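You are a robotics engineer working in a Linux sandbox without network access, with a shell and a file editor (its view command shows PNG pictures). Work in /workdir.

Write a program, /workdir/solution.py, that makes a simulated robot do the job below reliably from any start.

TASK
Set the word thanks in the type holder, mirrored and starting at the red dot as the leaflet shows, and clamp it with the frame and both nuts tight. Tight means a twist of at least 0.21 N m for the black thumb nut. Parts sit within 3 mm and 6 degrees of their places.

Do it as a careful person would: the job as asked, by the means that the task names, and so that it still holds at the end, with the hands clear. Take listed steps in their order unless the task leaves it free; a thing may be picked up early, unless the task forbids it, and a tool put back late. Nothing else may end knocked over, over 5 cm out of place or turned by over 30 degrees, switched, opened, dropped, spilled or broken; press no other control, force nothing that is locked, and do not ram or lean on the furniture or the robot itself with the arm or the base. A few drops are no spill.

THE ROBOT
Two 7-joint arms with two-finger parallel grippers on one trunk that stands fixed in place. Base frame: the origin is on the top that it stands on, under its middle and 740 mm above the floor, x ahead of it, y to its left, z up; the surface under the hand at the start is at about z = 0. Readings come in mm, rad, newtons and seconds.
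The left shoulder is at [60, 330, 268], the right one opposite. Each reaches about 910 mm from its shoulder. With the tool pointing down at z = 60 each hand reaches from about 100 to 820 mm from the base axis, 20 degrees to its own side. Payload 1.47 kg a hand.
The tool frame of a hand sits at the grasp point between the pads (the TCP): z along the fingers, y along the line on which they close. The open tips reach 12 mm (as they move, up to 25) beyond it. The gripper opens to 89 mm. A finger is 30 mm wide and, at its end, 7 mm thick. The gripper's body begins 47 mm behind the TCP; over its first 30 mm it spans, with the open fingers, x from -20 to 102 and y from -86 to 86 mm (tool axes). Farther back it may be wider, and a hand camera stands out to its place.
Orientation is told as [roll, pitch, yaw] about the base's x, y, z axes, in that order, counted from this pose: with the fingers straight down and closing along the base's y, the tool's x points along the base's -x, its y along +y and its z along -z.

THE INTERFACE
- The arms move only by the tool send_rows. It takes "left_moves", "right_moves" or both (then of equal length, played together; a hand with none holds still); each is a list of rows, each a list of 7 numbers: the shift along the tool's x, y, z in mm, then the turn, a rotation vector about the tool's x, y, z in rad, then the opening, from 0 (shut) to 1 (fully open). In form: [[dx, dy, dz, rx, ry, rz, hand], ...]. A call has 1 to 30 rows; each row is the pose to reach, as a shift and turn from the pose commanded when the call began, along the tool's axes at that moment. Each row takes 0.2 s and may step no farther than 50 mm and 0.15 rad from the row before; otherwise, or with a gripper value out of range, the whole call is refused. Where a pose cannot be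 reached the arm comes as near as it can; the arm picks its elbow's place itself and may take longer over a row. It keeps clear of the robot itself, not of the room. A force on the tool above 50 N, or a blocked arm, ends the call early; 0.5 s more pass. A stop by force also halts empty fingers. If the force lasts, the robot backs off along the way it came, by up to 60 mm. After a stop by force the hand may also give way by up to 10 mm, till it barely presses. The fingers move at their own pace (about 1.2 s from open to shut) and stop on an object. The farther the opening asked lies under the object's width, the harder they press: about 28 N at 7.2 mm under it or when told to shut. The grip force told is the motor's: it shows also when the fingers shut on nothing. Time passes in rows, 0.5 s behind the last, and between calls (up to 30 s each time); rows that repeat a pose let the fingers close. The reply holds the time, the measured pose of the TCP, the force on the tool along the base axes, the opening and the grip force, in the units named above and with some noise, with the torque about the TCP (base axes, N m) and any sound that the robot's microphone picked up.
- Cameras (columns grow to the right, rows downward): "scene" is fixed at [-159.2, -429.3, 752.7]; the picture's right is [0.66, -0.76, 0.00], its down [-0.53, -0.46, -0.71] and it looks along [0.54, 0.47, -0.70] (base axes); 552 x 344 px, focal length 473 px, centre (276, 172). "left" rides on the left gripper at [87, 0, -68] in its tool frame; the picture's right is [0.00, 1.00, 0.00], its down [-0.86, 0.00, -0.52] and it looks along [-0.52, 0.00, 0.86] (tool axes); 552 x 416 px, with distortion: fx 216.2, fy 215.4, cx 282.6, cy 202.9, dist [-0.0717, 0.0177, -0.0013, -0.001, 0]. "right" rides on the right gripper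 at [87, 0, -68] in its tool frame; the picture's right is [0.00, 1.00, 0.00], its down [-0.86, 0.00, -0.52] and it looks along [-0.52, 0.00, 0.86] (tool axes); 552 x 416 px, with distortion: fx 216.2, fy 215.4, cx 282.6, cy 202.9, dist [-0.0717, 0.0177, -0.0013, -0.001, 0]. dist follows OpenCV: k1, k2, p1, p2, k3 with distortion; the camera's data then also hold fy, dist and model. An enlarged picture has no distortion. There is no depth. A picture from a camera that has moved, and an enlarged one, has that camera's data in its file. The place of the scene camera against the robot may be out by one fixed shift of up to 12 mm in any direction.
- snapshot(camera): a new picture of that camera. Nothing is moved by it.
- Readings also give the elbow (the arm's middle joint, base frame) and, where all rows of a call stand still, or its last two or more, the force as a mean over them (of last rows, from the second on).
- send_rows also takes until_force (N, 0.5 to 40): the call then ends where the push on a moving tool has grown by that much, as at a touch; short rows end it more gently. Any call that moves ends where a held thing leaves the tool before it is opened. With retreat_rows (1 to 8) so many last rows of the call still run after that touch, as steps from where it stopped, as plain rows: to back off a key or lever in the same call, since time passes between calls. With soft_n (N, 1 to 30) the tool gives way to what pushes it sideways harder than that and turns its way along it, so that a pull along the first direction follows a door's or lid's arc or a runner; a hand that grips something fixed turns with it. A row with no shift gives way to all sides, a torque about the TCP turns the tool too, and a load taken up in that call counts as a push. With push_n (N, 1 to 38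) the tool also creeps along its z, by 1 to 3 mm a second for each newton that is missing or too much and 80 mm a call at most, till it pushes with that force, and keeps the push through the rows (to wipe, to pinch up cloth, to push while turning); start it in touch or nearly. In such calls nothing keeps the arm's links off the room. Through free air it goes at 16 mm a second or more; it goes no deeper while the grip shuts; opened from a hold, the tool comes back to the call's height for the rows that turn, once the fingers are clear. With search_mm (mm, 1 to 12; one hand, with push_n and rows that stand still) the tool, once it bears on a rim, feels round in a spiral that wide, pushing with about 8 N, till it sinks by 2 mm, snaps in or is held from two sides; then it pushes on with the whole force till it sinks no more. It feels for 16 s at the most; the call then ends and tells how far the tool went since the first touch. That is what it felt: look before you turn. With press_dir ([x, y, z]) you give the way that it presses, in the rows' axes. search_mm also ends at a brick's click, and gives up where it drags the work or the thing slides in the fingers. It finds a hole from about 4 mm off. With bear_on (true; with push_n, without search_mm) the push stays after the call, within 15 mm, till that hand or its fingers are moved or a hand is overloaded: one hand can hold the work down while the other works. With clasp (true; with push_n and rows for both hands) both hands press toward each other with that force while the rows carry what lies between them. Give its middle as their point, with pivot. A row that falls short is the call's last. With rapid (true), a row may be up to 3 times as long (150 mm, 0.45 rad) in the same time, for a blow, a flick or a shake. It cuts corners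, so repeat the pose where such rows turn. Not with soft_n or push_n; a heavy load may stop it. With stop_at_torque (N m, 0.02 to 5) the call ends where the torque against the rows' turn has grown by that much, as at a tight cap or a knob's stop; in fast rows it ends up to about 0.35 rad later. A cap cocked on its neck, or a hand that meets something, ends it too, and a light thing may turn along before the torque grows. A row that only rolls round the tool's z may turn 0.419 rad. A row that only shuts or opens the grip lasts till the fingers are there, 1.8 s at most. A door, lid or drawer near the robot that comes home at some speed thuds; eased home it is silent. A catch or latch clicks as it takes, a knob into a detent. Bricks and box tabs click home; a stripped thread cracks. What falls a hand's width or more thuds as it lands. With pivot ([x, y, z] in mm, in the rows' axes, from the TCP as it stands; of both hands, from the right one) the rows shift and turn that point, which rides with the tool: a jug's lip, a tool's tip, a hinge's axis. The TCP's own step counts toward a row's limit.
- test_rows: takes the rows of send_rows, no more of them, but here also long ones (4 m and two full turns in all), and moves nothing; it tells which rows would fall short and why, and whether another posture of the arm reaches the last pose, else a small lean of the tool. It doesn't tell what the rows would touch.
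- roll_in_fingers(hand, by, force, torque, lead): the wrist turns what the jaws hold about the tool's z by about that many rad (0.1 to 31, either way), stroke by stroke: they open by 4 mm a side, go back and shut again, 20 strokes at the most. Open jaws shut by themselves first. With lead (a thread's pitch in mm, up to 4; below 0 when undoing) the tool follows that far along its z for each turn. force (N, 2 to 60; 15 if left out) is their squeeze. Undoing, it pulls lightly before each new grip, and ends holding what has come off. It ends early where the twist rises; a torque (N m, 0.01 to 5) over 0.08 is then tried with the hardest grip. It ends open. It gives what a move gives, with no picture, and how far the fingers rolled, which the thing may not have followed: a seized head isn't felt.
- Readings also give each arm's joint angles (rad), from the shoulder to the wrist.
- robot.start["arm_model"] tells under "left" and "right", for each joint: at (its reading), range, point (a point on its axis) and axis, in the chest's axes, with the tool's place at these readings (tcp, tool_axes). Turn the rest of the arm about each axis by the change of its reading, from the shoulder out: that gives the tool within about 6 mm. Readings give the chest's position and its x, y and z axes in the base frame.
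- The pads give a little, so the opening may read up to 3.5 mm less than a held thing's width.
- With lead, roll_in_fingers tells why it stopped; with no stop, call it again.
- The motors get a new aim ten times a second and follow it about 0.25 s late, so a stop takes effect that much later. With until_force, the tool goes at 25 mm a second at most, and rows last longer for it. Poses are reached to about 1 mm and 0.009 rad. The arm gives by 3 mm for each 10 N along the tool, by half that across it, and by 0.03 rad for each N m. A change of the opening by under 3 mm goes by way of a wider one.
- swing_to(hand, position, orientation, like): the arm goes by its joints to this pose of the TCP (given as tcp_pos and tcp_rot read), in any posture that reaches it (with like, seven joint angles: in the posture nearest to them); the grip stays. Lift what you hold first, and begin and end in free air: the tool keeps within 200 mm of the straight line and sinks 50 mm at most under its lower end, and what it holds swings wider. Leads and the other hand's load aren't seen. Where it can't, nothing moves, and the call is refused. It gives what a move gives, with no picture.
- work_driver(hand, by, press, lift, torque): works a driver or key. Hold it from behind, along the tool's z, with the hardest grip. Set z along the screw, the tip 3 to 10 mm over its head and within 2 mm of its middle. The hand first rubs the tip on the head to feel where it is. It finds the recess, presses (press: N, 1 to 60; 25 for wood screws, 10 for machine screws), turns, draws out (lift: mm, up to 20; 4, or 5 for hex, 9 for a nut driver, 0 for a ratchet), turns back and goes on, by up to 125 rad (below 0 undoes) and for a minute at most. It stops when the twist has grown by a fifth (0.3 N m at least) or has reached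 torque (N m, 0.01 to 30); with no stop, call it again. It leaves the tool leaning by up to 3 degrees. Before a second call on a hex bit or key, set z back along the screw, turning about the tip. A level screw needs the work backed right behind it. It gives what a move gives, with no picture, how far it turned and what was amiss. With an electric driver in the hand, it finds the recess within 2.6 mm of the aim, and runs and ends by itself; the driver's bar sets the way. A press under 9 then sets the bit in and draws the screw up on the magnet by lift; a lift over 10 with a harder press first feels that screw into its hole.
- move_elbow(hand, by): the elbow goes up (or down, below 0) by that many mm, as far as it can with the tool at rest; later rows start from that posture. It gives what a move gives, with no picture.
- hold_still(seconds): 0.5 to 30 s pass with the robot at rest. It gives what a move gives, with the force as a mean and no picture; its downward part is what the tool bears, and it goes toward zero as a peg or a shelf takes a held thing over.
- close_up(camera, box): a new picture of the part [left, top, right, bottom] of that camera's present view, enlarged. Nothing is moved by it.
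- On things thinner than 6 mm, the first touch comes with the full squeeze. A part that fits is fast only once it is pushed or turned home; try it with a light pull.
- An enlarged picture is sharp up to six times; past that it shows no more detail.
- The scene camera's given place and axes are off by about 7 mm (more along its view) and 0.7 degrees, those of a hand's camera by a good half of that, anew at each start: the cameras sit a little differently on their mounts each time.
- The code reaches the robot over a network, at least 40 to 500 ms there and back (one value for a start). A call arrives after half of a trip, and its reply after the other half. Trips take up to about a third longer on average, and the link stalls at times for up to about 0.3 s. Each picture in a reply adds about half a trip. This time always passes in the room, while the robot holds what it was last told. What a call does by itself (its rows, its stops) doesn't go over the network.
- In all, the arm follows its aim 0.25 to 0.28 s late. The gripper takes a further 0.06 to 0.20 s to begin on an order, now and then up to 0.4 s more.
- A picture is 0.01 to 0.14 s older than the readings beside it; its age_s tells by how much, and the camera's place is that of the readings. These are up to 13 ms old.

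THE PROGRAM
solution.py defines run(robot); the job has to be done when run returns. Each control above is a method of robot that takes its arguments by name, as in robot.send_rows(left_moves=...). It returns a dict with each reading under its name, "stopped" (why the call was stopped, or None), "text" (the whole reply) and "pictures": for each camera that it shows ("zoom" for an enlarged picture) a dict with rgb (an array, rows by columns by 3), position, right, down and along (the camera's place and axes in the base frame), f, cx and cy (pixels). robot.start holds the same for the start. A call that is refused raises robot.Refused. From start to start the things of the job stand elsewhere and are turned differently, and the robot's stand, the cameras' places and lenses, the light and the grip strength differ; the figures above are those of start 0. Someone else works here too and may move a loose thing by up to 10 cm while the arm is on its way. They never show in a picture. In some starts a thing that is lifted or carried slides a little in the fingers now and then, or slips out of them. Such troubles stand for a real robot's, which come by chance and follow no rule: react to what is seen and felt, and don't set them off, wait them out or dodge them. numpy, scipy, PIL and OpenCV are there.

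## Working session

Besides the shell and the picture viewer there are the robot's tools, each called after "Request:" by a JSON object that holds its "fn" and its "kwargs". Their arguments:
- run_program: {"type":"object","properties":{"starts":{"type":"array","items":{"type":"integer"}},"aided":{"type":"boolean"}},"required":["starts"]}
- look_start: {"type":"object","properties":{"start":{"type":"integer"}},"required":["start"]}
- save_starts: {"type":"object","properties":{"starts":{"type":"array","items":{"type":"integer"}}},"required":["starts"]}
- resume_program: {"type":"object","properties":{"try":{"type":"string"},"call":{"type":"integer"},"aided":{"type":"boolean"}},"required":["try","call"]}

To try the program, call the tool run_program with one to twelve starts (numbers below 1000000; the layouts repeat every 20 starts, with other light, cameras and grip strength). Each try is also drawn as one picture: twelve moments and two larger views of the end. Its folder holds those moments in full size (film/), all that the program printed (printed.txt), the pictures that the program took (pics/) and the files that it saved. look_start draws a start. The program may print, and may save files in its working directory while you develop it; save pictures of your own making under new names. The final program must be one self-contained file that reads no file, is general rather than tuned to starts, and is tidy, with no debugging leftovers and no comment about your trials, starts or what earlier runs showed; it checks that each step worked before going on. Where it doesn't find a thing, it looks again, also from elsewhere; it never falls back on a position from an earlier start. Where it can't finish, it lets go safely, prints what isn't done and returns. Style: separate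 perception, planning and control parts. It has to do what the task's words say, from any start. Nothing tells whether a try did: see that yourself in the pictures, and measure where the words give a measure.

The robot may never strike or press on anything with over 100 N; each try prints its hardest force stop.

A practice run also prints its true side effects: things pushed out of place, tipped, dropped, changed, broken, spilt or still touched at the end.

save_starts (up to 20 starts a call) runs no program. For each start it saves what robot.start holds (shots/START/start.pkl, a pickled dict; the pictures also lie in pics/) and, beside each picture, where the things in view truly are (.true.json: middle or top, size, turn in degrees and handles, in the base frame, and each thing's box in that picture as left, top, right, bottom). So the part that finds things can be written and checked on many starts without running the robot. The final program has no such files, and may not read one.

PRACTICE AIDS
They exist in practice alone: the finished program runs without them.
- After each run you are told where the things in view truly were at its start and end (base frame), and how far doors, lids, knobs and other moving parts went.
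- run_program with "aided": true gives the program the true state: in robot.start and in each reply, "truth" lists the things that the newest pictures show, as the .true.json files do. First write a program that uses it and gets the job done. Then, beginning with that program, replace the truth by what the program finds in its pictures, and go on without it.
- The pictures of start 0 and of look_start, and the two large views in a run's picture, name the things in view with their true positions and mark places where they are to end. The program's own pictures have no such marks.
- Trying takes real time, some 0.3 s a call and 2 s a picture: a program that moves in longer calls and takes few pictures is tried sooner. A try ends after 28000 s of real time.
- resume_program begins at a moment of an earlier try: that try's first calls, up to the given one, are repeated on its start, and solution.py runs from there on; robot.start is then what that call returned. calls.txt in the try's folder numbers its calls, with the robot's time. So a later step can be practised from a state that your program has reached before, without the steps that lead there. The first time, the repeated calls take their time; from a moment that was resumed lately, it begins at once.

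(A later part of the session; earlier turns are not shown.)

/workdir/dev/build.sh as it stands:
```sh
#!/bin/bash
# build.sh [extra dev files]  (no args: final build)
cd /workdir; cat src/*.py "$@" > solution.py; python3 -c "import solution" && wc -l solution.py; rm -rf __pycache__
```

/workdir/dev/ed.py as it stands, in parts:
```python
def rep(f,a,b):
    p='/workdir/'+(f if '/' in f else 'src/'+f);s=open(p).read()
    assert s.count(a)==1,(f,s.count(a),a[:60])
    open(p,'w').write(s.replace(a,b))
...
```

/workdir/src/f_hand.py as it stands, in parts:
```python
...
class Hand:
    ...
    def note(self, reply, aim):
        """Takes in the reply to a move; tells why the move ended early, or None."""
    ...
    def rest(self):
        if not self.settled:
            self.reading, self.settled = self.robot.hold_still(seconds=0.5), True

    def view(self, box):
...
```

```bash
cd /workdir; cat dev/sim.py dev/all.sh dev/sum.py dev/lib.py dev/ed.py dev/lg.sh; ls runs | tail -30
```

```text
"offline planning run: sim.py [-j seed] [-v] layouts..."
from lib import *
import types,time
LAY=pickle.load(open('/workdir/dev/layouts.pkl','rb'));SH={s.name:s for s in[*TYPES.values(),NUT,FRAME,HOLDER]}
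VERB='-v' in sys.argv
def setp(h,pose,joints):
    put(h,pose);h.reading[h.side+'_joint angles']=joints
def _move(h,poses,stride=0):
    j=h.joints;goal=poses[-1]
    for p in paced([h.aim,*poses],30):
        j=h.arm.solve(p,j)
        if j is None:raise Setback('rows out of reach')
    setp(h,goal,j);LOG.append(('move',h.side,goal,j,poses,h.load))
def _swing(h,goal,j):setp(h,goal,j);LOG.append(('swing',h.side,goal,j))
def _gap(h,g):h.opening=g;h.reading=dict(h.reading);h.reading[h.side+'_finger_gap']=g
Hand.follow=_move;Hand.swing=_swing;Hand.set_gap=_gap;LOG=[]
def make(s,seed=None):
    j=offline(s,(0,0));sc=j.scene;L=LAY[s];rng=np.random.default_rng(seed)
    J=lambda a:np.eye(4) if seed is None else shift(*rng.normal(0,a,2))
    sc.board=Part(BOARD,J(2)@L['board'])
    for n,p in L['parts']:
        P=Part(SH[n],J(1)@p)
        if n=='holder':sc.holder=P
        else:
            sc.loose.append(P.carried(shift(z=-min(0,clearance(P,[sc.board])))))
    for h in j.hands:put(h,shift(280,h.sign*170,300)@turn('z',h.sign*90)@DOWN)
    return j
def look(j,k):
    x,y,yaw,pitch=LOOKOUTS[k]
    for hand in sorted(j.hands,key=lambda hand:hand.sign*hand.aim[1,3]):
        j.travel(hand,shift(x,hand.sign*y,300)@turn('z',hand.sign*yaw)@turn('y',pitch)@DOWN);hand.set_gap(FULL_GAP)
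def simulate(j,out,resurvey=False):
    sc,pl=j.scene,j.planner
    look(j,0)
    for k,seat in enumerate(SEATS):
        if seat in sc.seated:continue
        for _ in range(9):
            part=j.find(seat.shape);t=time.process_time();m=pl.next_move(part,seat);t=time.process_time()-t;h=m.hand;n=len(LOG)
            if h is None:raise Setback('no hand for '+part.shape.name)
            j.make_room_for(h);h.set_gap(m.grip.width+FINGER_PLAY);tool=part.pose@m.grip.tool
            try:j.travel(h,tool@shift(z=-STAND_OFF))
            except Setback as e:pl.failures.append((h,tool));out.append('noway' if 'free' in str(e) else 'rows');continue
            if not m.grip.width:
                out.append('drag%s%.1f(t%d %.0fs)'%(h.side[0],m.cost,tilt(tool@DOWN),t));h.move(tool);h.move(m.goal@m.grip.tool@shift(z=-70));sc.forget(part);sc.loose.append(Part(part.shape,m.goal));continue
            h.move(tool);jj=h.joints;h.set_gap(m.grip.width);sc.forget(part);h.load=Part(part.shape,inverse(m.grip.tool));h.move(pl.lift(h))
            tag='%s%s%.1f'%(part.shape.name.split()[-1][0],h.side[0],m.cost)
            if VERB:print(tag,part.middle,'w',m.grip.width,'weak %.2f'%m.grip.weakness,'tilt %.0f'%tilt(tool@DOWN),jj,'cpu %.1f'%t,None if m.goal is None else (m.goal[:3,3],round(tilt(m.goal))))
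            if m.goal is None:break
            out.append(tag+'*(w%d t%d>%d %.0fs)'%(m.grip.width,round(tilt(tool@DOWN)),round(tilt(m.goal)),t))
            j.travel(h,shift(z=50)@m.goal@m.grip.tool);h.move(m.goal@m.grip.tool);sc.loose.append(j.release(h))
        else:raise Setback('endless')
        j.measure_load=j.measure_holder=lambda h:None
        tf=j.hover(h,seat,(0,0,45 if k<6 else 33));h.move(tf());h.load=h.load;part=j.release(h);sc.fill(seat,seat.carried(sc.holder.pose))
        sw=sum(l[0]=='swing' for l in LOG[n:]);out.append(tag+('~%d'%sw if sw>3 else ''))
        if seat.shape is NUT:
            h,start,deg=pl.strokes(seat.carried(sc.holder.pose));j.make_room_for(h);h.set_gap(37);j.travel(h,start@shift(z=-STAND_OFF));out.append('[%s%d]'%(h.side[0],deg))
        if resurvey:look(j,k%len(LOOKOUTS))
    for h in j.hands:j.park(h)
if __name__=='__main__':
    a=[x for x in sys.argv[1:] if x!='-v'];seed=None
    if a[0]=='-j':seed=int(a[1]);a=a[2:]
    for s in map(int,a):
        out=[];t0=time.process_time()
        try:simulate(make(s,seed),out,seed is not None)
        except Setback as e:out.append('FAIL '+str(e))
        print(s,' '.join(out),'%.0fs'%(time.process_time()-t0),flush=True)
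#!/bin/bash
cd /workdir/dev; export OMP_NUM_THREADS=1 OPENBLAS_NUM_THREADS=1
python3 sim.py "$@" 0 1 2 3 4 5 6 7 8 9 10 > /tmp/a.txt 2>&1 & python3 sim.py "$@" 11 12 13 14 15 16 17 18 19 > /tmp/b.txt 2>&1; wait; cat /tmp/a.txt /tmp/b.txt
import sys,glob,re,collections
# sum.py RUNPREFIX : one line per run + setbacks
for d in sorted(glob.glob('/workdir/runs/'+sys.argv[1]+'*'),key=lambda d:int(d.split('start')[1])):
    L=open(d+'/log.txt').read().split('\n');m=collections.defaultdict(list);g=0;pl=[];tw=[]
    for l in L:
        w=l.split()
        if len(w)>3 and w[1]=='SEE':
            q=float(re.search(r' (\d\.\d\d) ',l).group(1))
            if w[2] in('inspect','measure_load','measure_holder','sees'):m[w[2].split('_')[-1][:3]+':'+w[3][0]].append((q,w[0]))
        x=re.search(r'gap [\d.]+ ([\d.]+)',l)
        if x:g=max(g,float(x.group(1)))
        if ' PLAN ' in l:pl.append((w[3] if w[2]=='letter' else w[2][0])+('' if ' None ' in l else '*'))
    print(d.split('_')[-1],'grip',g,''.join(pl),' '.join('%s %.2f@%s'%(k,*min(v)) for k,v in m.items() if min(v)[0]<.7))
    for l in L:
        if 'SETBACK' in l or 'sound' in l or 'heard' in l or 'Error' in l:print('   ',re.sub(' +',' ',l)[:200])
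import glob,pickle,sys,os
for f in sorted(glob.glob('/workdir/src/*.py')): exec(compile(open(f).read(),f,'exec'))
np.set_printoptions(precision=2,suppress=True,linewidth=170)
def load(d):
    L=pickle.load(open(d+'/log.pkl','rb'));cams={s:Camera(L['start'][s]) for s in('left','right')}
    for e in L['log']:
        e['view']=View(e['pic'],cams[e['h']],e['gap']);e['view'].rgb=e['pic']['rgb'];cams[e['h']].compare(e['view'].reported_tool,e['pose'])
    L['cams']=cams;return L
def draw(view,parts=(),text='',hand=False,sc=1):
    im=np.ascontiguousarray(view.rgb if hasattr(view,'rgb') else view.colours.astype(np.uint8)).copy()
    if sc!=1:im=cv2.resize(im,None,fx=sc,fy=sc,interpolation=cv2.INTER_CUBIC)
    for k,p in enumerate(parts):
        pl,_,w=facing_edges(p,view.eye)
        for (u,v),ww in zip((view.pixels(moved(p.pose,pl))+.5)*sc-.5,w):
            if abs(u)+abs(v)<1e4:cv2.circle(im,(int(u*16),int(v*16)),14,[(255,0,0),(0,255,0),(0,0,255),(255,0,255)][k%4] if ww>.45 else (0,255,255),-1,cv2.LINE_AA,4)
    if hand:
        for s in hand_shape(round(view.gap)).solids:
            c=moved(view.tool,s.corners)
            if (moved(inverse(view.pose),c)[:,2]>10).all():cv2.polylines(im,[cv2.convexHull(np.int32(view.pixels(c)*sc))],True,(0,255,0))
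    cv2.putText(im,text,(4,16),0,0.55,(255,0,0),2);return im
def mont(ims,cols,w=460,out='/workdir/dev/m.png'):
    ims=[cv2.resize(i,(w,int(w*417/552)),interpolation=cv2.INTER_AREA) for i in ims]
    while len(ims)%cols:ims.append(ims[0]*0)
    cv2.imwrite(out,np.vstack([np.hstack(ims[k:k+cols]) for k in range(0,len(ims),cols)])[...,::-1])
DATA=sorted(glob.glob('/workdir/runs/00[89]_*'),key=lambda d:int(d.split('start')[1]))
def loadcal(d):
    L=load(d);f=d+'/mounts.pkl'
    if not os.path.exists(f):
        for s in('left','right'):calibrate([e['view'] for e in L['log'] if e['tag']=='fingers' and e['h']==s])
        pickle.dump({s:c.mount for s,c in L['cams'].items()},open(f,'wb'))
    for s,m in pickle.load(open(f,'rb')).items():L['cams'][s].mount=m
    return L
def smalls(L):
    for e in L['log']:
        if 'letter' in e['tag'] or 'nut' in e['tag']:
            v=e['view'];t=min([t for t in L['truth'] if t['name']==e['tag']],key=lambda t:length(v.pixels(np.array(t['centre']))-v.size/2))
            if length(v.eye-t['centre'])<330:yield v,t,(NUT if 'nut' in t['name'] else TYPES[t['name'].split()[1].upper()])
def views(d):
    import types
    V=pickle.load(open(d+'/views.pkl','rb'));fs=sorted(glob.glob(d+'/pics/*zoom*.png'),key=lambda f:int(os.path.basename(f).split('_')[0]));o={}
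    for v,f in zip(V,fs):
        p=dict(v['pic'],rgb=cv2.imread(f)[...,::-1]);w=View(p,types.SimpleNamespace(mount=v['mount'],offset=v['offset']),v['gap']);w.rgb=p['rgb'];o[v['n']]=w
    return o
def offline(start,board):
    "Job with fake robot, scene from truth-ish board (x,y)"
    import types
    r=types.SimpleNamespace(start=pickle.load(open('/workdir/shots/%d/start.pkl'%start,'rb')));j=Job(r);j.scene.board=Part(BOARD,shift(*board));return j
def put(hand,pose):
    hand.reading=dict(hand.reading);s=hand.side;hand.aim=pose
    hand.reading[s+'_tcp_pos']=pose[:3,3];hand.reading[s+'_tcp_rot']=Rotation.from_matrix((pose@DOWN)[:3,:3]).as_euler('xyz');hand.reading[s+'_joint angles']=hand.arm.solve(pose)
def rep(f,a,b):
    p='/workdir/'+(f if '/' in f else 'src/'+f);s=open(p).read()
    assert s.count(a)==1,(f,s.count(a),a[:60])
    open(p,'w').write(s.replace(a,b))
def cut(f,a,b,new):
    "replace from a up to (not including) b; b=None: to the end"
    p='/workdir/'+(f if '/' in f else 'src/'+f);s=open(p).read()
    assert s.count(a)==1,(f,s.count(a),a[:60])
    i=s.index(a);j=len(s) if b is None else s.index(b,i+1)
    open(p,'w').write(s[:i]+new+s[j:])
#!/bin/bash
# lg.sh rundir from to : log lines by call number
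awk -v a=$2 -v b=$3 '$1+0>=a && $1+0<=b' /workdir/runs/$1/log.txt | grep -v " rest<" | sed 's/  */ /g; s/\[ /[/g; s/array(//g' | cut -c1-${4:-170}
020_start12
020_start14
020_start17
020_start18
020_start19
020_start2
020_start3
020_start5
020_start6
020_start7
020_start8
020_start9
021_start23
021_start25
021_start26
021_start27
021_start30
021_start32
021_start33
021_start34
021_start35
021_start36
021_start38
021_start39
022_start0
022_start1
022_start25
023_start26
024_start0
024_start1
```

```bash
cd /workdir/dev; python3 - <<'E'
from ed import *
rep('f_hand.py',"""            self.reading, self.settled = self.robot.hold_still(seconds=0.5), True
""","""            self.note(self.robot.hold_still(seconds=0.5), self.aim)
            self.settled = True
""")
rep('dev/sim.py',"j.measure_load=j.measure_holder=lambda h:None","j.measure_load=j.measure_holder=lambda h:True")
E
export OMP_NUM_THREADS=1 OPENBLAS_NUM_THREADS=1; (timeout 500 python3 sim.py 3 18 > /tmp/a.txt 2>&1 &  timeout 500 python3 sim.py 14 19 > /tmp/b.txt 2>&1; wait; cat /tmp/a.txt /tmp/b.txt)
```

```text
3 Tr0.6~5 Hl0.9~5 Ar0.8~5 Nr3.2*(w22 t31>0 2s) Nr0.5 Kr1.1 Sl1.3*(w22 t38>0 4s) Sl0.8 fl0.8 nl1.2 [l150] nr2.2*(w27 t30>0 13s) nl1.2~4 [l150] 161s
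18 Tl0.6~4 Hr2.2*(w22 t30>0 3s) Hl1.7~4 Al1.5*(w22 t30>0 4s) Ar0.8 Nr2.5*(w21 t38>0 4s) Nl1.6*(w22 t15>0 5s) Nl0.5 Kr1.0~5 dragl4.5(t44 7s) Sl3.0*(w22 t39>0 2s) Sl0.7 fl0.8 nl1.0 [l150] nl1.3 [l150] 196s
14 Tl0.5 Hl1.0 Ar2.4*(w35 t0>90 6s) Ar1.9*(w22 t30>0 1s) Ar0.9 Nl1.8 Kl0.6 Sl2.5*(w32 t23>90 6s) Sl2.0*(w22 t38>0 2s) Sl0.8 fl1.1 nr0.9 [r90] nl1.5 [l150] 98s
19 Tr1.0~4 Hr1.9*(w24 t30>0 4s) Hr0.7 Ar1.6*(w22 t22>0 4s) Ar0.7 Nl2.2*(w21 t30>0 4s) Nl1.2 Kl1.5*(w22 t38>0 4s) Kl0.8 dragl4.3(t45 6s) Sl2.4*(w16 t38>0 4s) Sr0.8 fl1.0~6 nr1.1~4 [r150] nl2.2~6 [l30] 168s
```

```bash
cd /workdir; dev/build.sh dev/z_debug.py
```

```text
2029 solution.py
```

Request:
{"fn": "run_program", "kwargs": {"starts": [58,59,54,43,46,47,52,45,53,56,55,50], "aided": true}}

```text
start 58: the program ran to its end; ended at 927 s after 445 calls; force stops 0; side effects: type s is still touched; picture: runs/025_start58/film.png
truly, at the start (base frame, mm): type holder middle [220.0, -23.0, 30.0], turned 87.0 degrees; letter t type middle [290.0, 184.0, 25.0], turned -172.0 degrees; letter h type middle [177.0, -216.0, 25.0], turned 45.0 degrees; letter a type middle [183.0, 211.0, 25.0], turned -169.0 degrees; letter n type middle [227.0, -340.0, 17.0], turned 164.0 degrees; letter k type middle [288.0, 283.0, 25.0], turned 83.0 degrees; letter s type middle [97.0, 234.0, 8.0], turned -162.0 degrees; blue clamp frame middle [355.0, -10.0, 21.0], turned -90.0 degrees; black thumb nut middle [297.0, -154.0, 15.0], turned 147.0 degrees; black thumb nut middle [313.0, -244.0, 15.0], turned 108.0 degrees; leaflet middle [538.0, -62.0, 133.0], turned -89.0 degrees; type project board middle [270.0, -10.0, 9.0], turned -90.0 degrees
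truly, at the end (base frame, mm): type holder middle [220.0, -23.0, 30.0], turned 87.0 degrees; letter t type middle [223.0, 30.0, 37.0], turned 87.0 degrees; letter h type middle [221.0, 9.0, 37.0], turned 87.0 degrees; letter a type middle [221.0, -14.0, 37.0], turned 87.0 degrees; letter n type middle [220.0, -36.0, 37.0], turned 87.0 degrees; letter k type middle [219.0, -56.0, 37.0], turned 87.0 degrees; letter s type middle [157.0, 163.0, 50.0], turned -29.0 degrees; blue clamp frame middle [355.0, -10.0, 21.0], turned -90.0 degrees; black thumb nut middle [297.0, -154.0, 15.0], turned 147.0 degrees; black thumb nut middle [313.0, -244.0, 15.0], turned 108.0 degrees; type project board middle [270.0, -10.0, 9.0], turned -90.0 degrees; leaflet middle [538.0, -62.0, 133.0], turned -89.0 degrees
Setback: the letter N is no longer where it was.
Setback: no free way for the left hand.
Setback: no hand can reach the letter S where it is.
Setback: the right hand's move ended early (stopped in row 24 (right hand): the arm was bl
Setback: the right hand's move ended early (stopped in row 13 (right hand): the arm was bl
Setback: the right hand's move ended early (stopped in row 16 (right hand): the arm was bl
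Not done: the letter S is not in its place; the frame is not in its place; the nut is not

start 59: the program ran to its end; ended at 1874 s after 1019 calls; force stops 0; side effects: none; picture: runs/025_start59/film.png
truly, at the start (base frame, mm): type holder middle [182.0, 84.0, 30.0], turned 50.0 degrees; letter t type middle [324.0, 294.0, 25.0], turned 125.0 degrees; letter h type middle [106.0, -69.0, 21.0], turned 117.0 degrees; letter a type middle [137.0, 229.0, 25.0], turned -58.0 degrees; letter n type middle [116.0, -154.0, 23.0], turned -100.0 degrees; letter k type middle [272.0, 363.0, 25.0], turned 102.0 degrees; letter s type middle [172.0, 349.0, 25.0], turned -171.0 degrees; blue clamp frame middle [355.0, 90.0, 21.0], turned -90.0 degrees; black thumb nut middle [265.0, -104.0, 15.0], turned 86.0 degrees; black thumb nut middle [241.0, -201.0, 15.0], turned 167.0 degrees; leaflet middle [542.0, 100.0, 133.0], turned -90.0 degrees; type project board middle [270.0, 90.0, 9.0], turned -90.0 degrees
truly, at the end (base frame, mm): type holder middle [182.0, 86.0, 29.0], turned 50.0 degrees; letter t type middle [216.0, 127.0, 37.0], turned 50.0 degrees; letter h type middle [202.0, 111.0, 37.0], turned -130.0 degrees; letter a type middle [187.0, 93.0, 37.0], turned 50.0 degrees; letter n type middle [173.0, 76.0, 37.0], turned 50.0 degrees; letter k type middle [160.0, 61.0, 37.0], turned 50.0 degrees; letter s type middle [149.0, 47.0, 37.0], turned 50.0 degrees; blue clamp frame middle [182.0, 86.0, 34.0], turned -130.0 degrees; black thumb nut middle [118.0, 10.0, 44.0], turned 16.0 degrees; black thumb nut middle [246.0, 162.0, 44.0], turned -165.0 degrees
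Setback: the right hand's move ended early (stopped in row 23 (right hand): the arm was bl
Setback: the letter H has slipped out of the fingers.
Setback: no free way for the left hand.
Setback: no free way for the left hand.
Setback: the letter K has slipped out of the fingers.
The word is set and clamped.

start 54: the program ran to its end; ended at 1553 s after 763 calls; force stops 0; side effects: none; picture: runs/025_start54/film.png
truly, at the start (base frame, mm): type holder middle [220.0, -108.0, 29.0], turned -57.0 degrees; letter t type middle [395.0, 107.0, 25.0], turned 84.0 degrees; letter h type middle [272.0, -259.0, 25.0], turned 6.0 degrees; letter a type middle [187.0, 132.0, 11.0], turned 163.0 degrees; letter n type middle [277.0, -310.0, 25.0], turned 171.0 degrees; letter k type middle [424.0, 145.0, 25.0], turned -94.0 degrees; letter s type middle [201.0, 195.0, 8.0], turned -34.0 degrees; blue clamp frame middle [455.0, -110.0, 21.0], turned -90.0 degrees; black thumb nut middle [383.0, -216.0, 15.0], turned -133.0 degrees; black thumb nut middle [358.0, -280.0, 15.0], turned 50.0 degrees; type project board middle [370.0, -110.0, 9.0], turned -90.0 degrees; leaflet middle [630.0, -47.0, 133.0], turned -89.0 degrees
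truly, at the end (base frame, mm): type holder middle [217.0, -111.0, 29.0], turned -58.0 degrees; letter t type middle [244.0, -156.0, 39.0], turned -58.0 degrees; letter h type middle [233.0, -138.0, 38.0], turned -58.0 degrees; letter a type middle [220.0, -118.0, 37.0], turned -58.0 degrees; letter n type middle [209.0, -100.0, 36.0], turned -58.0 degrees; letter k type middle [198.0, -82.0, 35.0], turned -58.0 degrees; letter s type middle [189.0, -67.0, 34.0], turned -58.0 degrees; blue clamp frame middle [217.0, -111.0, 34.0], turned -58.0 degrees; black thumb nut middle [269.0, -196.0, 48.0], turned 174.0 degrees; black thumb nut middle [163.0, -26.0, 39.0], turned 86.0 degrees
Setback: no free way for the left hand.
The word is set and clamped.

start 43: the program ran to its end; ended at 1144 s after 538 calls; force stops 0; side effects: none; picture: runs/025_start43/film.png
truly, at the start (base frame, mm): type holder middle [230.0, -10.0, 30.0], turned -90.0 degrees; letter t type middle [281.0, 154.0, 25.0], turned -48.0 degrees; letter h type middle [254.0, -197.0, 25.0], turned -131.0 degrees; letter a type middle [136.0, 112.0, 25.0], turned -57.0 degrees; letter n type middle [206.0, -339.0, 11.0], turned -76.0 degrees; letter k type middle [287.0, 261.0, 25.0], turned 37.0 degrees; letter s type middle [193.0, 227.0, 25.0], turned -22.0 degrees; blue clamp frame middle [355.0, -10.0, 21.0], turned -90.0 degrees; black thumb nut middle [300.0, -195.0, 15.0], turned 90.0 degrees; black thumb nut middle [280.0, -387.0, 7.0], turned -124.0 degrees; leaflet middle [538.0, -53.0, 133.0], turned -89.0 degrees; type project board middle [270.0, -10.0, 9.0], turned -90.0 degrees
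truly, at the end (base frame, mm): type holder middle [229.0, -10.0, 30.0], turned -90.0 degrees; letter t type middle [229.0, -63.0, 37.0], turned -90.0 degrees; letter h type middle [229.0, -42.0, 37.0], turned 90.0 degrees; letter a type middle [229.0, -18.0, 37.0], turned -90.0 degrees; letter n type middle [229.0, 3.0, 37.0], turned -90.0 degrees; letter k type middle [229.0, 24.0, 37.0], turned -90.0 degrees; letter s type middle [229.0, 42.0, 37.0], turned 90.0 degrees; blue clamp frame middle [229.0, -9.0, 34.0], turned -90.0 degrees; black thumb nut middle [229.0, -110.0, 44.0], turned 115.0 degrees; black thumb nut middle [230.0, 90.0, 44.0], turned -38.0 degrees
The word is set and clamped.

start 46: the program ran to its end; ended at 1124 s after 570 calls; force stops 0; side effects: none; picture: runs/025_start46/film.png
truly, at the start (base frame, mm): type holder middle [244.0, 63.0, 30.0], turned 105.0 degrees; letter t type middle [345.0, 127.0, 25.0], turned -102.0 degrees; letter h type middle [144.0, -124.0, 12.0], turned -9.0 degrees; letter a type middle [189.0, 241.0, 25.0], turned 134.0 degrees; letter n type middle [273.0, -252.0, 25.0], turned 76.0 degrees; letter k type middle [375.0, 299.0, 25.0], turned 38.0 degrees; letter s type middle [308.0, 311.0, 25.0], turned -174.0 degrees; blue clamp frame middle [405.0, 40.0, 21.0], turned -90.0 degrees; black thumb nut middle [350.0, -58.0, 15.0], turned 90.0 degrees; black thumb nut middle [338.0, -179.0, 15.0], turned 148.0 degrees; leaflet middle [585.0, 40.0, 133.0], turned -90.0 degrees; type project board middle [320.0, 40.0, 9.0], turned -90.0 degrees
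truly, at the end (base frame, mm): type holder middle [244.0, 64.0, 30.0], turned 105.0 degrees; letter t type middle [231.0, 115.0, 37.0], turned 105.0 degrees; letter h type middle [236.0, 95.0, 37.0], turned -75.0 degrees; letter a type middle [242.0, 72.0, 37.0], turned 105.0 degrees; letter n type middle [247.0, 51.0, 37.0], turned 105.0 degrees; letter k type middle [252.0, 32.0, 37.0], turned 105.0 degrees; letter s type middle [258.0, 14.0, 37.0], turned 104.0 degrees; blue clamp frame middle [244.0, 65.0, 34.0], turned -75.0 degrees; black thumb nut middle [270.0, -32.0, 44.0], turned 68.0 degrees; black thumb nut middle [219.0, 161.0, 44.0], turned 158.0 degrees
The word is set and clamped.

start 47: the program ran to its end; ended at 1040 s after 546 calls; force stops 0; side effects: none; picture: runs/025_start47/film.png
truly, at the start (base frame, mm): type holder middle [327.0, -30.0, 30.0], turned -91.0 degrees; letter t type middle [370.0, 173.0, 25.0], turned 94.0 degrees; letter h type middle [267.0, -185.0, 25.0], turned -13.0 degrees; letter a type middle [250.0, 57.0, 25.0], turned -79.0 degrees; letter n type middle [231.0, -245.0, 25.0], turned 54.0 degrees; letter k type middle [373.0, 248.0, 25.0], turned -179.0 degrees; letter s type middle [195.0, 249.0, 8.0], turned -44.0 degrees; blue clamp frame middle [452.0, -32.0, 21.0], turned -91.0 degrees; black thumb nut middle [389.0, -111.0, 15.0], turned -175.0 degrees; black thumb nut middle [367.0, -273.0, 15.0], turned -14.0 degrees; type project board middle [367.0, -31.0, 9.0], turned -91.0 degrees; leaflet middle [635.0, -10.0, 133.0], turned -90.0 degrees
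truly, at the end (base frame, mm): type holder middle [328.0, -32.0, 30.0], turned -91.0 degrees; letter t type middle [326.0, -85.0, 37.0], turned -91.0 degrees; letter h type middle [327.0, -64.0, 37.0], turned -91.0 degrees; letter a type middle [327.0, -41.0, 37.0], turned -91.0 degrees; letter n type middle [328.0, -19.0, 37.0], turned 89.0 degrees; letter k type middle [328.0, 1.0, 37.0], turned -91.0 degrees; letter s type middle [328.0, 19.0, 37.0], turned -91.0 degrees; blue clamp frame middle [328.0, -33.0, 34.0], turned -91.0 degrees; black thumb nut middle [329.0, 68.0, 44.0], turned -159.0 degrees; black thumb nut middle [326.0, -132.0, 44.0], turned -6.0 degrees
The word is set and clamped.

start 52: the program ran to its end; ended at 1282 s after 645 calls; force stops 0; side effects: none; picture: runs/025_start52/film.png
truly, at the start (base frame, mm): type holder middle [215.0, 25.0, 28.0], turned -96.0 degrees; letter t type middle [372.0, 137.0, 25.0], turned -109.0 degrees; letter h type middle [331.0, -177.0, 25.0], turned -77.0 degrees; letter a type middle [261.0, 208.0, 25.0], turned -103.0 degrees; letter n type middle [218.0, -243.0, 22.0], turned 116.0 degrees; letter k type middle [395.0, 350.0, 17.0], turned 155.0 degrees; letter s type middle [275.0, 322.0, 17.0], turned -103.0 degrees; blue clamp frame middle [458.0, -17.0, 21.0], turned -89.0 degrees; black thumb nut middle [439.0, -190.0, 15.0], turned 14.0 degrees; black thumb nut middle [378.0, -278.0, 15.0], turned 105.0 degrees; leaflet middle [635.0, -10.0, 133.0], turned -90.0 degrees; type project board middle [373.0, -18.0, 9.0], turned -89.0 degrees
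truly, at the end (base frame, mm): type holder middle [210.0, 24.0, 27.0], turned -95.0 degrees; letter t type middle [204.0, -29.0, 34.0], turned -95.0 degrees; letter h type middle [206.0, -8.0, 34.0], turned -95.0 degrees; letter a type middle [208.0, 15.0, 34.0], turned -95.0 degrees; letter n type middle [210.0, 37.0, 35.0], turned -95.0 degrees; letter k type middle [212.0, 57.0, 35.0], turned -95.0 degrees; letter s type middle [213.0, 75.0, 35.0], turned 85.0 degrees; blue clamp frame middle [209.0, 24.0, 32.0], turned -95.0 degrees; black thumb nut middle [200.0, -76.0, 40.0], turned 50.0 degrees; black thumb nut middle [217.0, 123.0, 43.0], turned -160.0 degrees
Setback: the letter H has slipped out of the fingers.
Setback: the letter S has slipped out of the fingers.
Setback: the nut has slipped out of the fingers.
The word is set and clamped.

start 45: the program ran to its end; ended at 2038 s after 858 calls; force stops 0; side effects: none; picture: runs/025_start45/film.png
truly, at the start (base frame, mm): type holder middle [209.0, -113.0, 28.0], turned -120.0 degrees; letter t type middle [385.0, 96.0, 25.0], turned 144.0 degrees; letter h type middle [339.0, -250.0, 25.0], turned -156.0 degrees; letter a type middle [294.0, 117.0, 25.0], turned -36.0 degrees; letter n type middle [251.0, -304.0, 25.0], turned 60.0 degrees; letter k type middle [360.0, 158.0, 25.0], turned 47.0 degrees; letter s type middle [414.0, 246.0, 17.0], turned -91.0 degrees; blue clamp frame middle [455.0, -110.0, 21.0], turned -90.0 degrees; black thumb nut middle [390.0, -255.0, 15.0], turned 106.0 degrees; black thumb nut middle [365.0, -347.0, 15.0], turned 81.0 degrees; leaflet middle [635.0, -125.0, 133.0], turned -91.0 degrees; type project board middle [370.0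, -110.0, 9.0], turned -90.0 degrees
truly, at the end (base frame, mm): type holder middle [208.0, -113.0, 28.0], turned -120.0 degrees; letter t type middle [181.0, -158.0, 34.0], turned -120.0 degrees; letter h type middle [192.0, -140.0, 34.0], turned -120.0 degrees; letter a type middle [203.0, -120.0, 35.0], turned -120.0 degrees; letter n type middle [214.0, -102.0, 36.0], turned 60.0 degrees; letter k type middle [224.0, -84.0, 37.0], turned -120.0 degrees; letter s type middle [234.0, -69.0, 38.0], turned -120.0 degrees; blue clamp frame middle [208.0, -113.0, 33.0], turned -120.0 degrees; black thumb nut middle [440.0, -249.0, 15.0], turned 45.0 degrees; black thumb nut middle [440.0, -349.0, 15.0], turned 15.0 degrees
Setback: the letter N is no longer where it was.
Setback: no free way for the right hand.
Setback: no free way for the right hand.
Setback: the nut could not be taken.
Setback: no free way for the right hand.
Not done: the nut is not in its place; the nut is not in its place; a nut is not tight; a

start 53: the program ran to its end; ended at 3280 s after 1414 calls; force stops 0; side effects: none; picture: runs/025_start53/film.png
truly, at the start (base frame, mm): type holder middle [239.0, 105.0, 30.0], turned 139.0 degrees; letter t type middle [381.0, 262.0, 25.0], turned -58.0 degrees; letter h type middle [202.0, -61.0, 25.0], turned 76.0 degrees; letter a type middle [317.0, 294.0, 25.0], turned 51.0 degrees; letter n type middle [303.0, -143.0, 25.0], turned -159.0 degrees; letter k type middle [388.0, 339.0, 25.0], turned 13.0 degrees; letter s type middle [207.0, 448.0, 17.0], turned -109.0 degrees; blue clamp frame middle [405.0, 90.0, 21.0], turned -90.0 degrees; black thumb nut middle [380.0, -103.0, 15.0], turned 66.0 degrees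; black thumb nut middle [381.0, -182.0, 15.0], turned 8.0 degrees; leaflet middle [588.0, 70.0, 133.0], turned -91.0 degrees; type project board middle [320.0, 90.0, 9.0], turned -90.0 degrees
truly, at the end (base frame, mm): type holder middle [239.0, 105.0, 30.0], turned 139.0 degrees; letter t type middle [199.0, 140.0, 37.0], turned 139.0 degrees; letter h type middle [215.0, 126.0, 37.0], turned -41.0 degrees; letter a type middle [232.0, 111.0, 37.0], turned 139.0 degrees; letter n type middle [249.0, 97.0, 37.0], turned -41.0 degrees; letter k type middle [264.0, 83.0, 37.0], turned 139.0 degrees; letter s type middle [277.0, 71.0, 37.0], turned 139.0 degrees; blue clamp frame middle [239.0, 105.0, 35.0], turned -41.0 degrees; black thumb nut middle [352.0, -88.0, 15.0], turned -135.0 degrees; black thumb nut middle [412.0, -169.0, 15.0], turned 45.0 degrees
Setback: the nut could not be taken.
Setback: the nut could not be taken.
Setback: the nut could not be taken.
Setback: no free way for the right hand.
Not done: the nut is not in its place; the nut is not in its place; a nut is not tight; a

start 56: the program ran to its end; ended at 1331 s after 730 calls; force stops 0; side effects: none; picture: runs/025_start56/film.png
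truly, at the start (base frame, mm): type holder middle [306.0, -122.0, 30.0], turned -57.0 degrees; letter t type middle [400.0, 43.0, 25.0], turned 119.0 degrees; letter h type middle [295.0, -275.0, 25.0], turned 140.0 degrees; letter a type middle [267.0, 26.0, 25.0], turned 63.0 degrees; letter n type middle [239.0, -361.0, 25.0], turned 24.0 degrees; letter k type middle [376.0, 139.0, 25.0], turned 167.0 degrees; letter s type middle [338.0, 124.0, 25.0], turned 16.0 degrees; blue clamp frame middle [455.0, -110.0, 21.0], turned -90.0 degrees; black thumb nut middle [430.0, -267.0, 15.0], turned -139.0 degrees; black thumb nut middle [428.0, -420.0, 11.0], turned 32.0 degrees; type project board middle [370.0, -110.0, 9.0], turned -90.0 degrees; leaflet middle [635.0, -110.0, 133.0], turned -90.0 degrees
truly, at the end (base frame, mm): type holder middle [307.0, -124.0, 29.0], turned -57.0 degrees; letter t type middle [336.0, -169.0, 37.0], turned -57.0 degrees; letter h type middle [324.0, -151.0, 37.0], turned -57.0 degrees; letter a type middle [312.0, -131.0, 37.0], turned -57.0 degrees; letter n type middle [300.0, -113.0, 37.0], turned -57.0 degrees; letter k type middle [289.0, -96.0, 37.0], turned -57.0 degrees; letter s type middle [279.0, -81.0, 37.0], turned -57.0 degrees; blue clamp frame middle [308.0, -125.0, 34.0], turned -58.0 degrees; black thumb nut middle [361.0, -208.0, 44.0], turned -153.0 degrees; black thumb nut middle [253.0, -40.0, 44.0], turned 55.0 degrees
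The word is set and clamped.

start 55: the program ran to its end; ended at 1213 s after 617 calls; force stops 0; side effects: none; picture: runs/025_start55/film.png
truly, at the start (base frame, mm): type holder middle [280.0, 40.0, 30.0], turned -90.0 degrees; letter t type middle [341.0, 167.0, 25.0], turned 50.0 degrees; letter h type middle [320.0, -125.0, 25.0], turned 30.0 degrees; letter a type middle [218.0, 233.0, 25.0], turned 28.0 degrees; letter n type middle [324.0, -335.0, 17.0], turned -125.0 degrees; letter k type middle [377.0, 290.0, 25.0], turned -63.0 degrees; letter s type middle [195.0, 306.0, 25.0], turned 92.0 degrees; blue clamp frame middle [405.0, 40.0, 21.0], turned -90.0 degrees; black thumb nut middle [378.0, -165.0, 15.0], turned 163.0 degrees; black thumb nut middle [373.0, -270.0, 11.0], turned 50.0 degrees; leaflet middle [584.0, 78.0, 133.0], turned -89.0 degrees; type project board middle [320.0, 40.0, 9.0], turned -90.0 degrees
truly, at the end (base frame, mm): type holder middle [279.0, 40.0, 30.0], turned -90.0 degrees; letter t type middle [279.0, -12.0, 37.0], turned -91.0 degrees; letter h type middle [279.0, 9.0, 37.0], turned 90.0 degrees; letter a type middle [279.0, 32.0, 37.0], turned -90.0 degrees; letter n type middle [279.0, 54.0, 37.0], turned -90.0 degrees; letter k type middle [279.0, 74.0, 37.0], turned -90.0 degrees; letter s type middle [279.0, 93.0, 37.0], turned 90.0 degrees; blue clamp frame middle [279.0, 41.0, 34.0], turned 90.0 degrees; black thumb nut middle [279.0, -60.0, 44.0], turned 174.0 degrees; black thumb nut middle [279.0, 140.0, 44.0], turned 52.0 degrees
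Setback: the letter A has slipped out of the fingers.
Setback: the letter A has slipped out of the fingers.
The word is set and clamped.

start 50: the program ran to its end; ended at 1070 s after 545 calls; force stops 0; side effects: none; picture: runs/025_start50/film.png
truly, at the start (base frame, mm): type holder middle [280.0, 90.0, 30.0], turned -90.0 degrees; letter t type middle [316.0, 335.0, 25.0], turned -166.0 degrees; letter h type middle [205.0, -86.0, 25.0], turned 92.0 degrees; letter a type middle [248.0, 315.0, 25.0], turned 98.0 degrees; letter n type middle [248.0, -178.0, 25.0], turned -4.0 degrees; letter k type middle [386.0, 443.0, 17.0], turned -111.0 degrees; letter s type middle [212.0, 372.0, 25.0], turned -32.0 degrees; blue clamp frame middle [405.0, 90.0, 21.0], turned -90.0 degrees; black thumb nut middle [350.0, -35.0, 15.0], turned -70.0 degrees; black thumb nut middle [373.0, -195.0, 15.0], turned 10.0 degrees; leaflet middle [584.0, 17.0, 133.0], turned -88.0 degrees; type project board middle [320.0, 90.0, 9.0], turned -90.0 degrees
truly, at the end (base frame, mm): type holder middle [280.0, 88.0, 30.0], turned -90.0 degrees; letter t type middle [280.0, 35.0, 37.0], turned -91.0 degrees; letter h type middle [280.0, 56.0, 37.0], turned 89.0 degrees; letter a type middle [280.0, 80.0, 37.0], turned -91.0 degrees; letter n type middle [281.0, 101.0, 37.0], turned 89.0 degrees; letter k type middle [281.0, 122.0, 37.0], turned -91.0 degrees; letter s type middle [280.0, 140.0, 37.0], turned 89.0 degrees; blue clamp frame middle [280.0, 87.0, 34.0], turned -91.0 degrees; black thumb nut middle [281.0, 188.0, 44.0], turned -126.0 degrees; black thumb nut middle [279.0, -12.0, 44.0], turned 54.0 degrees
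Setback: the letter N is no longer where it was.
The word is set and clamped.
```

```bash
cd /workdir; cp -r src bak/src_025; python3 dev/sum.py 025 | cut -c1-260
```

```text
start43 grip 28.6 THAN*NKS*Sfn*nn ins:l 0.66@133 see:l 0.57@136 loa:l 0.63@245 loa:n 0.68@302
start45 grip 26.7 THAN*N*NKSfn*n*n*n*n*n*n*n*n*n*n*n*n*n*n*n*n*n*n*n* see:l 0.00@150 loa:l 0.66@272
    150 SETBACK the letter N is no longer where it was
    330 SETBACK no free way for the right hand
    450 SETBACK no free way for the right hand
    801 SETBACK the nut could not be taken
    844 SETBACK no free way for the right hand
start46 grip 24.7 TH*H*H*H*HA*ANKSfnn 
    68 SETBACK no free way for the right hand
    68 SETBACK no free way for the right hand
start47 grip 28.5 THANKS*S*Sfnn loa:l 0.64@140
start50 grip 28.8 THA*ANNK*KS*Sfnn see:l 0.00@144 loa:l 0.65@179
    144 SETBACK the letter N is no longer where it was
start52 grip 28.6 THHAN*NKS*S*S*Sfnnn ins:l 0.66@310 see:l 0.52@338 loa:l 0.45@177 hol:h 0.63@471
    77 SETBACK the letter H has slipped out of the fingers
    287 SETBACK the letter S has slipped out of the fingers
    429 SETBACK the nut has slipped out of the fingers
start53 grip 28.9 THANK*KS*Sfn*n*n*n*n*n*n*n*n*n*n*n*n*n*n*n*n*n*n*n*n*n*n*n*n*n*n*n*n*n*n*n*n*n*n*n*n*n*n*n*n*n*n*n*n*n* see:l 0.67@159 loa:l 0.59@166 see:n 0.65@410
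    615 SETBACK the nut could not be taken
    955 SETBACK the nut could not be taken
    1292 SETBACK the nut could not be taken
    1400 SETBACK no free way for the right hand
start54 grip 22.7 THT*S*N*A*A*A*A*A*AANKSfnn ins:l 0.14@165 loa:l 0.67@221
    198 SETBACK refused swing_to right [ 96.9 142.9 110. ] it found no way there; nothing moved
    198 SETBACK refused swing_to right [ 96.9 142.9 98.5] it found no way there; nothing moved
    198 SETBACK no free way for the right hand
    200 SETBACK refused swing_to right [ 85.8 145.9 97.1] it found no way there; nothing moved
    200 SETBACK no free way for the right hand
    201 SETBACK refused swing_to right [ 96.9 142.9 110. ] it found no way there; nothing moved
    201 SETBACK refused swing_to right [ 96.9 142.9 98.5] it found no way there; nothing moved
    201 SETBACK no free way for the right hand
    267 SETBACK no free way for the left hand
    268 SETBACK no free way for the left hand
    268 SETBACK no free way for the left hand
    268 SETBACK no free way for the left hand
    268 SETBACK no free way for the left hand
start55 grip 28.7 THA*AAANKS*S*S*S*S*SSfnn*n ins:l 0.69@293 loa:l 0.14@313 loa:n 0.57@511
    133 SETBACK the letter A has slipped out of the fingers
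    166 SETBACK the letter A has slipped out of the fingers
    167 SETBACK the left hand's move ended early (stopped in row 2 (left hand): the held thing left the tool; the commanded pose is now the measured one)
start56 grip 28.6 THAN*NKSfnn*n see:l 0.67@225 hol:h 0.66@430 see:n 0.64@278 loa:n 0.52@285
start58 grip 28.5 TH*HA*AN*N*N*NKS*S*S* ins:l 0.62@378 see:l 0.00@212 hol:h 0.69@225
    212 SETBACK the letter N is no longer where it was
    247 SETBACK no free way for the left hand
    378 SETBACK no hand can reach the letter S where it is
    439 SETBACK the right hand's move ended early (stopped in row 24 (right hand): the arm was blocked (forearm on something outside); the commanded pose is now the measured one)
    441 SETBACK the right hand's move ended early (stopped in row 13 (right hand): the arm was blocked (forearm on something outside); the commanded pose is now the measured one)
    443 SETBACK the right hand's move ended early (stopped in row 16 (right hand): the arm was blocked (forearm on something outside); the commanded pose is now the measured one)
    445 SETBACK the right hand's move ended early (stopped in row 18 (right hand): the arm was blocked (forearm on something outside); the commanded pose is now the measured one)
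start59 grip 23.8 TH*H*H*H*HA*A*AN*NK*K*KKS*S*S*S*Sfnn ins:l 0.69@459 loa:l 0.69@252 hol:h 0.55@678
    93 SETBACK the right hand's move ended early (stopped in row 23 (right hand): the arm was blocked (forearm on something outside); the commanded pose is now the measured one)
    127 SETBACK the letter H has slipped out of the fingers
    162 SETBACK no free way for the left hand
    309 SETBACK no free way for the left hand
    387 SETBACK the letter K has slipped out of the fingers
```

```bash
cd /workdir; for s in 53 45; do echo == $s; grep -E "PLAN|SETBACK" runs/025_start$s/log.txt | sed 's/  */ /g; s/array(//' | cut -c1-150 | sed -n '8,26p'; done
```

```text
== 53
224 PLAN letter S [372.5 351.1 25.1] left cost 0.33 w 22.0 weak 0.00 tooltilt 0 None cpu 0.5
252 PLAN frame [404.9 90.3 20.3] left cost 0.83 w 44.0 weak 0.30 tooltilt 0 None cpu 0.6
279 PLAN nut [ 380.7 -102.6 14.7] right cost 4.00 w 27.1 weak 0.11 tooltilt 0 ([351.8, -88.9, 8. ]), 0) cpu 129.6
304 PLAN nut [ 381.8 -182.1 14.9] right cost 4.00 w 27.1 weak 0.11 tooltilt 0 ([ 411.8, -168.9, 8. ]), 0) cpu 85.1
329 PLAN nut [351.7 -89.1 14.9] right cost 4.00 w 27.1 weak 0.11 tooltilt 0 ([351.8, -88.9, 8. ]), 0) cpu 87.8
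352 PLAN nut [ 411.9 -169.2 14.9] right cost 4.00 w 27.1 weak 0.11 tooltilt 0 ([ 411.8, -168.9, 8. ]), 0) cpu 96.2
377 PLAN nut [351.7 -88.9 14.9] right cost 4.00 w 27.1 weak 0.11 tooltilt 0 ([351.8, -88.9, 8. ]), 0) cpu 87.3
402 PLAN nut [ 411.5 -168.6 14.9] right cost 4.00 w 27.1 weak 0.11 tooltilt 0 ([ 411.8, -168.9, 8. ]), 0) cpu 91.9
425 PLAN nut [351.4 -88.6 14.9] right cost 4.00 w 27.1 weak 0.11 tooltilt 0 ([351.8, -88.9, 8. ]), 0) cpu 80.6
452 PLAN nut [ 412. -169. 14.8] right cost 4.00 w 27.1 weak 0.11 tooltilt 0 ([ 411.8, -168.9, 8. ]), 0) cpu 83.5
475 PLAN nut [351.3 -89.6 14.9] right cost 4.00 w 27.1 weak 0.11 tooltilt 0 ([351.8, -88.9, 8. ]), 0) cpu 91.0
498 PLAN nut [ 412.6 -168.9 14.9] right cost 4.00 w 27.1 weak 0.11 tooltilt 0 ([ 411.8, -168.9, 8. ]), 0) cpu 98.8
521 PLAN nut [352. -88.5 14.9] right cost 4.00 w 27.1 weak 0.11 tooltilt 0 ([351.8, -88.9, 8. ]), 0) cpu 91.0
544 PLAN nut [ 412. -169.3 14.9] right cost 4.00 w 27.1 weak 0.11 tooltilt 0 ([ 411.8, -168.9, 8. ]), 0) cpu 88.9
567 PLAN nut [352.1 -89.7 14.9] right cost 4.00 w 27.1 weak 0.11 tooltilt 0 ([351.8, -88.9, 8. ]), 0) cpu 90.6
592 PLAN nut [ 411.4 -169. 14.9] right cost 4.00 w 27.1 weak 0.11 tooltilt 0 ([ 411.8, -168.9, 8. ]), 0) cpu 97.6
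615 SETBACK the nut could not be taken
630 PLAN nut [ 412.5 -168.3 14.7] right cost 4.00 w 27.1 weak 0.11 tooltilt 0 ([ 411.8, -168.9, 8. ]), 0) cpu 98.2
659 PLAN nut [352.9 -88.3 14.9] right cost 4.00 w 27.1 weak 0.11 tooltilt 0 ([351.8, -88.9, 8. ]), 0) cpu 71.0
== 45
226 PLAN letter K [360. 159.6 24.9] left cost 0.58 w 22.0 weak 0.00 tooltilt 0 None cpu 0.3
254 PLAN letter S [413.6 248.4 16.7] left cost 0.80 w 22.0 weak 0.00 tooltilt 0 None cpu 0.9
287 PLAN frame [ 454.6 -110.7 20.4] left cost 1.16 w 44.0 weak 0.30 tooltilt 0 None cpu 0.7
316 PLAN nut [ 365.8 -350.5 14.8] right cost 4.00 w 27.1 weak 0.11 tooltilt 0 ([ 440.7, -328.7, 8. ]), 0) cpu 96.7
330 SETBACK no free way for the right hand
369 PLAN nut [ 444.1 -329.9 15. ] right cost 4.00 w 27.1 weak 0.11 tooltilt 0 ([ 440.7, -328.7, 8. ]), 0) cpu 84.9
392 PLAN nut [ 393.4 -255.8 14.9] right cost 4.00 w 27.1 weak 0.11 tooltilt 0 ([ 440.6, -248.7, 8. ]), 0) cpu 155.5
414 PLAN nut [ 440. -329. 15.] right cost 4.00 w 27.1 weak 0.11 tooltilt 0 ([ 440.7, -348.7, 8. ]), 0) cpu 96.1
436 PLAN nut [ 439.7 -248.6 14.9] right cost 4.00 w 27.1 weak 0.11 tooltilt 0 ([ 440.6, -248.7, 8. ]), 0) cpu 109.8
450 SETBACK no free way for the right hand
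474 PLAN nut [ 439.9 -346.7 14.7] right cost 4.00 w 27.1 weak 0.11 tooltilt 0 ([ 440.7, -348.7, 8. ]), 0) cpu 95.6
503 PLAN nut [ 440. -246.4 14.7] right cost 4.00 w 27.1 weak 0.11 tooltilt 0 ([ 440.6, -248.7, 8. ]), 0) cpu 118.7
525 PLAN nut [ 440.7 -348.3 15. ] right cost 4.00 w 27.1 weak 0.11 tooltilt 0 ([ 440.7, -348.7, 8. ]), 0) cpu 110.3
547 PLAN nut [ 441.2 -248.5 15. ] right cost 4.00 w 27.1 weak 0.11 tooltilt 0 ([ 440.6, -248.7, 8. ]), 0) cpu 125.2
569 PLAN nut [ 441.2 -348.2 15. ] right cost 4.00 w 27.1 weak 0.11 tooltilt 0 ([ 440.7, -348.7, 8. ]), 0) cpu 98.4
591 PLAN nut [ 441.3 -248.5 14.9] right cost 4.00 w 27.1 weak 0.11 tooltilt 0 ([ 440.6, -248.7, 8. ]), 0) cpu 128.5
617 PLAN nut [ 441.3 -348.7 15. ] right cost 4.00 w 27.1 weak 0.11 tooltilt 0 ([ 440.7, -348.7, 8. ]), 0) cpu 108.3
639 PLAN nut [ 441. -247.6 15. ] right cost 4.00 w 27.1 weak 0.11 tooltilt 0 ([ 440.6, -248.7, 8. ]), 0) cpu 120.6
661 PLAN nut [ 441. -348.6 15. ] right cost 4.00 w 27.1 weak 0.11 tooltilt 0 ([ 440.7, -348.7, 8. ]), 0) cpu 89.5
```

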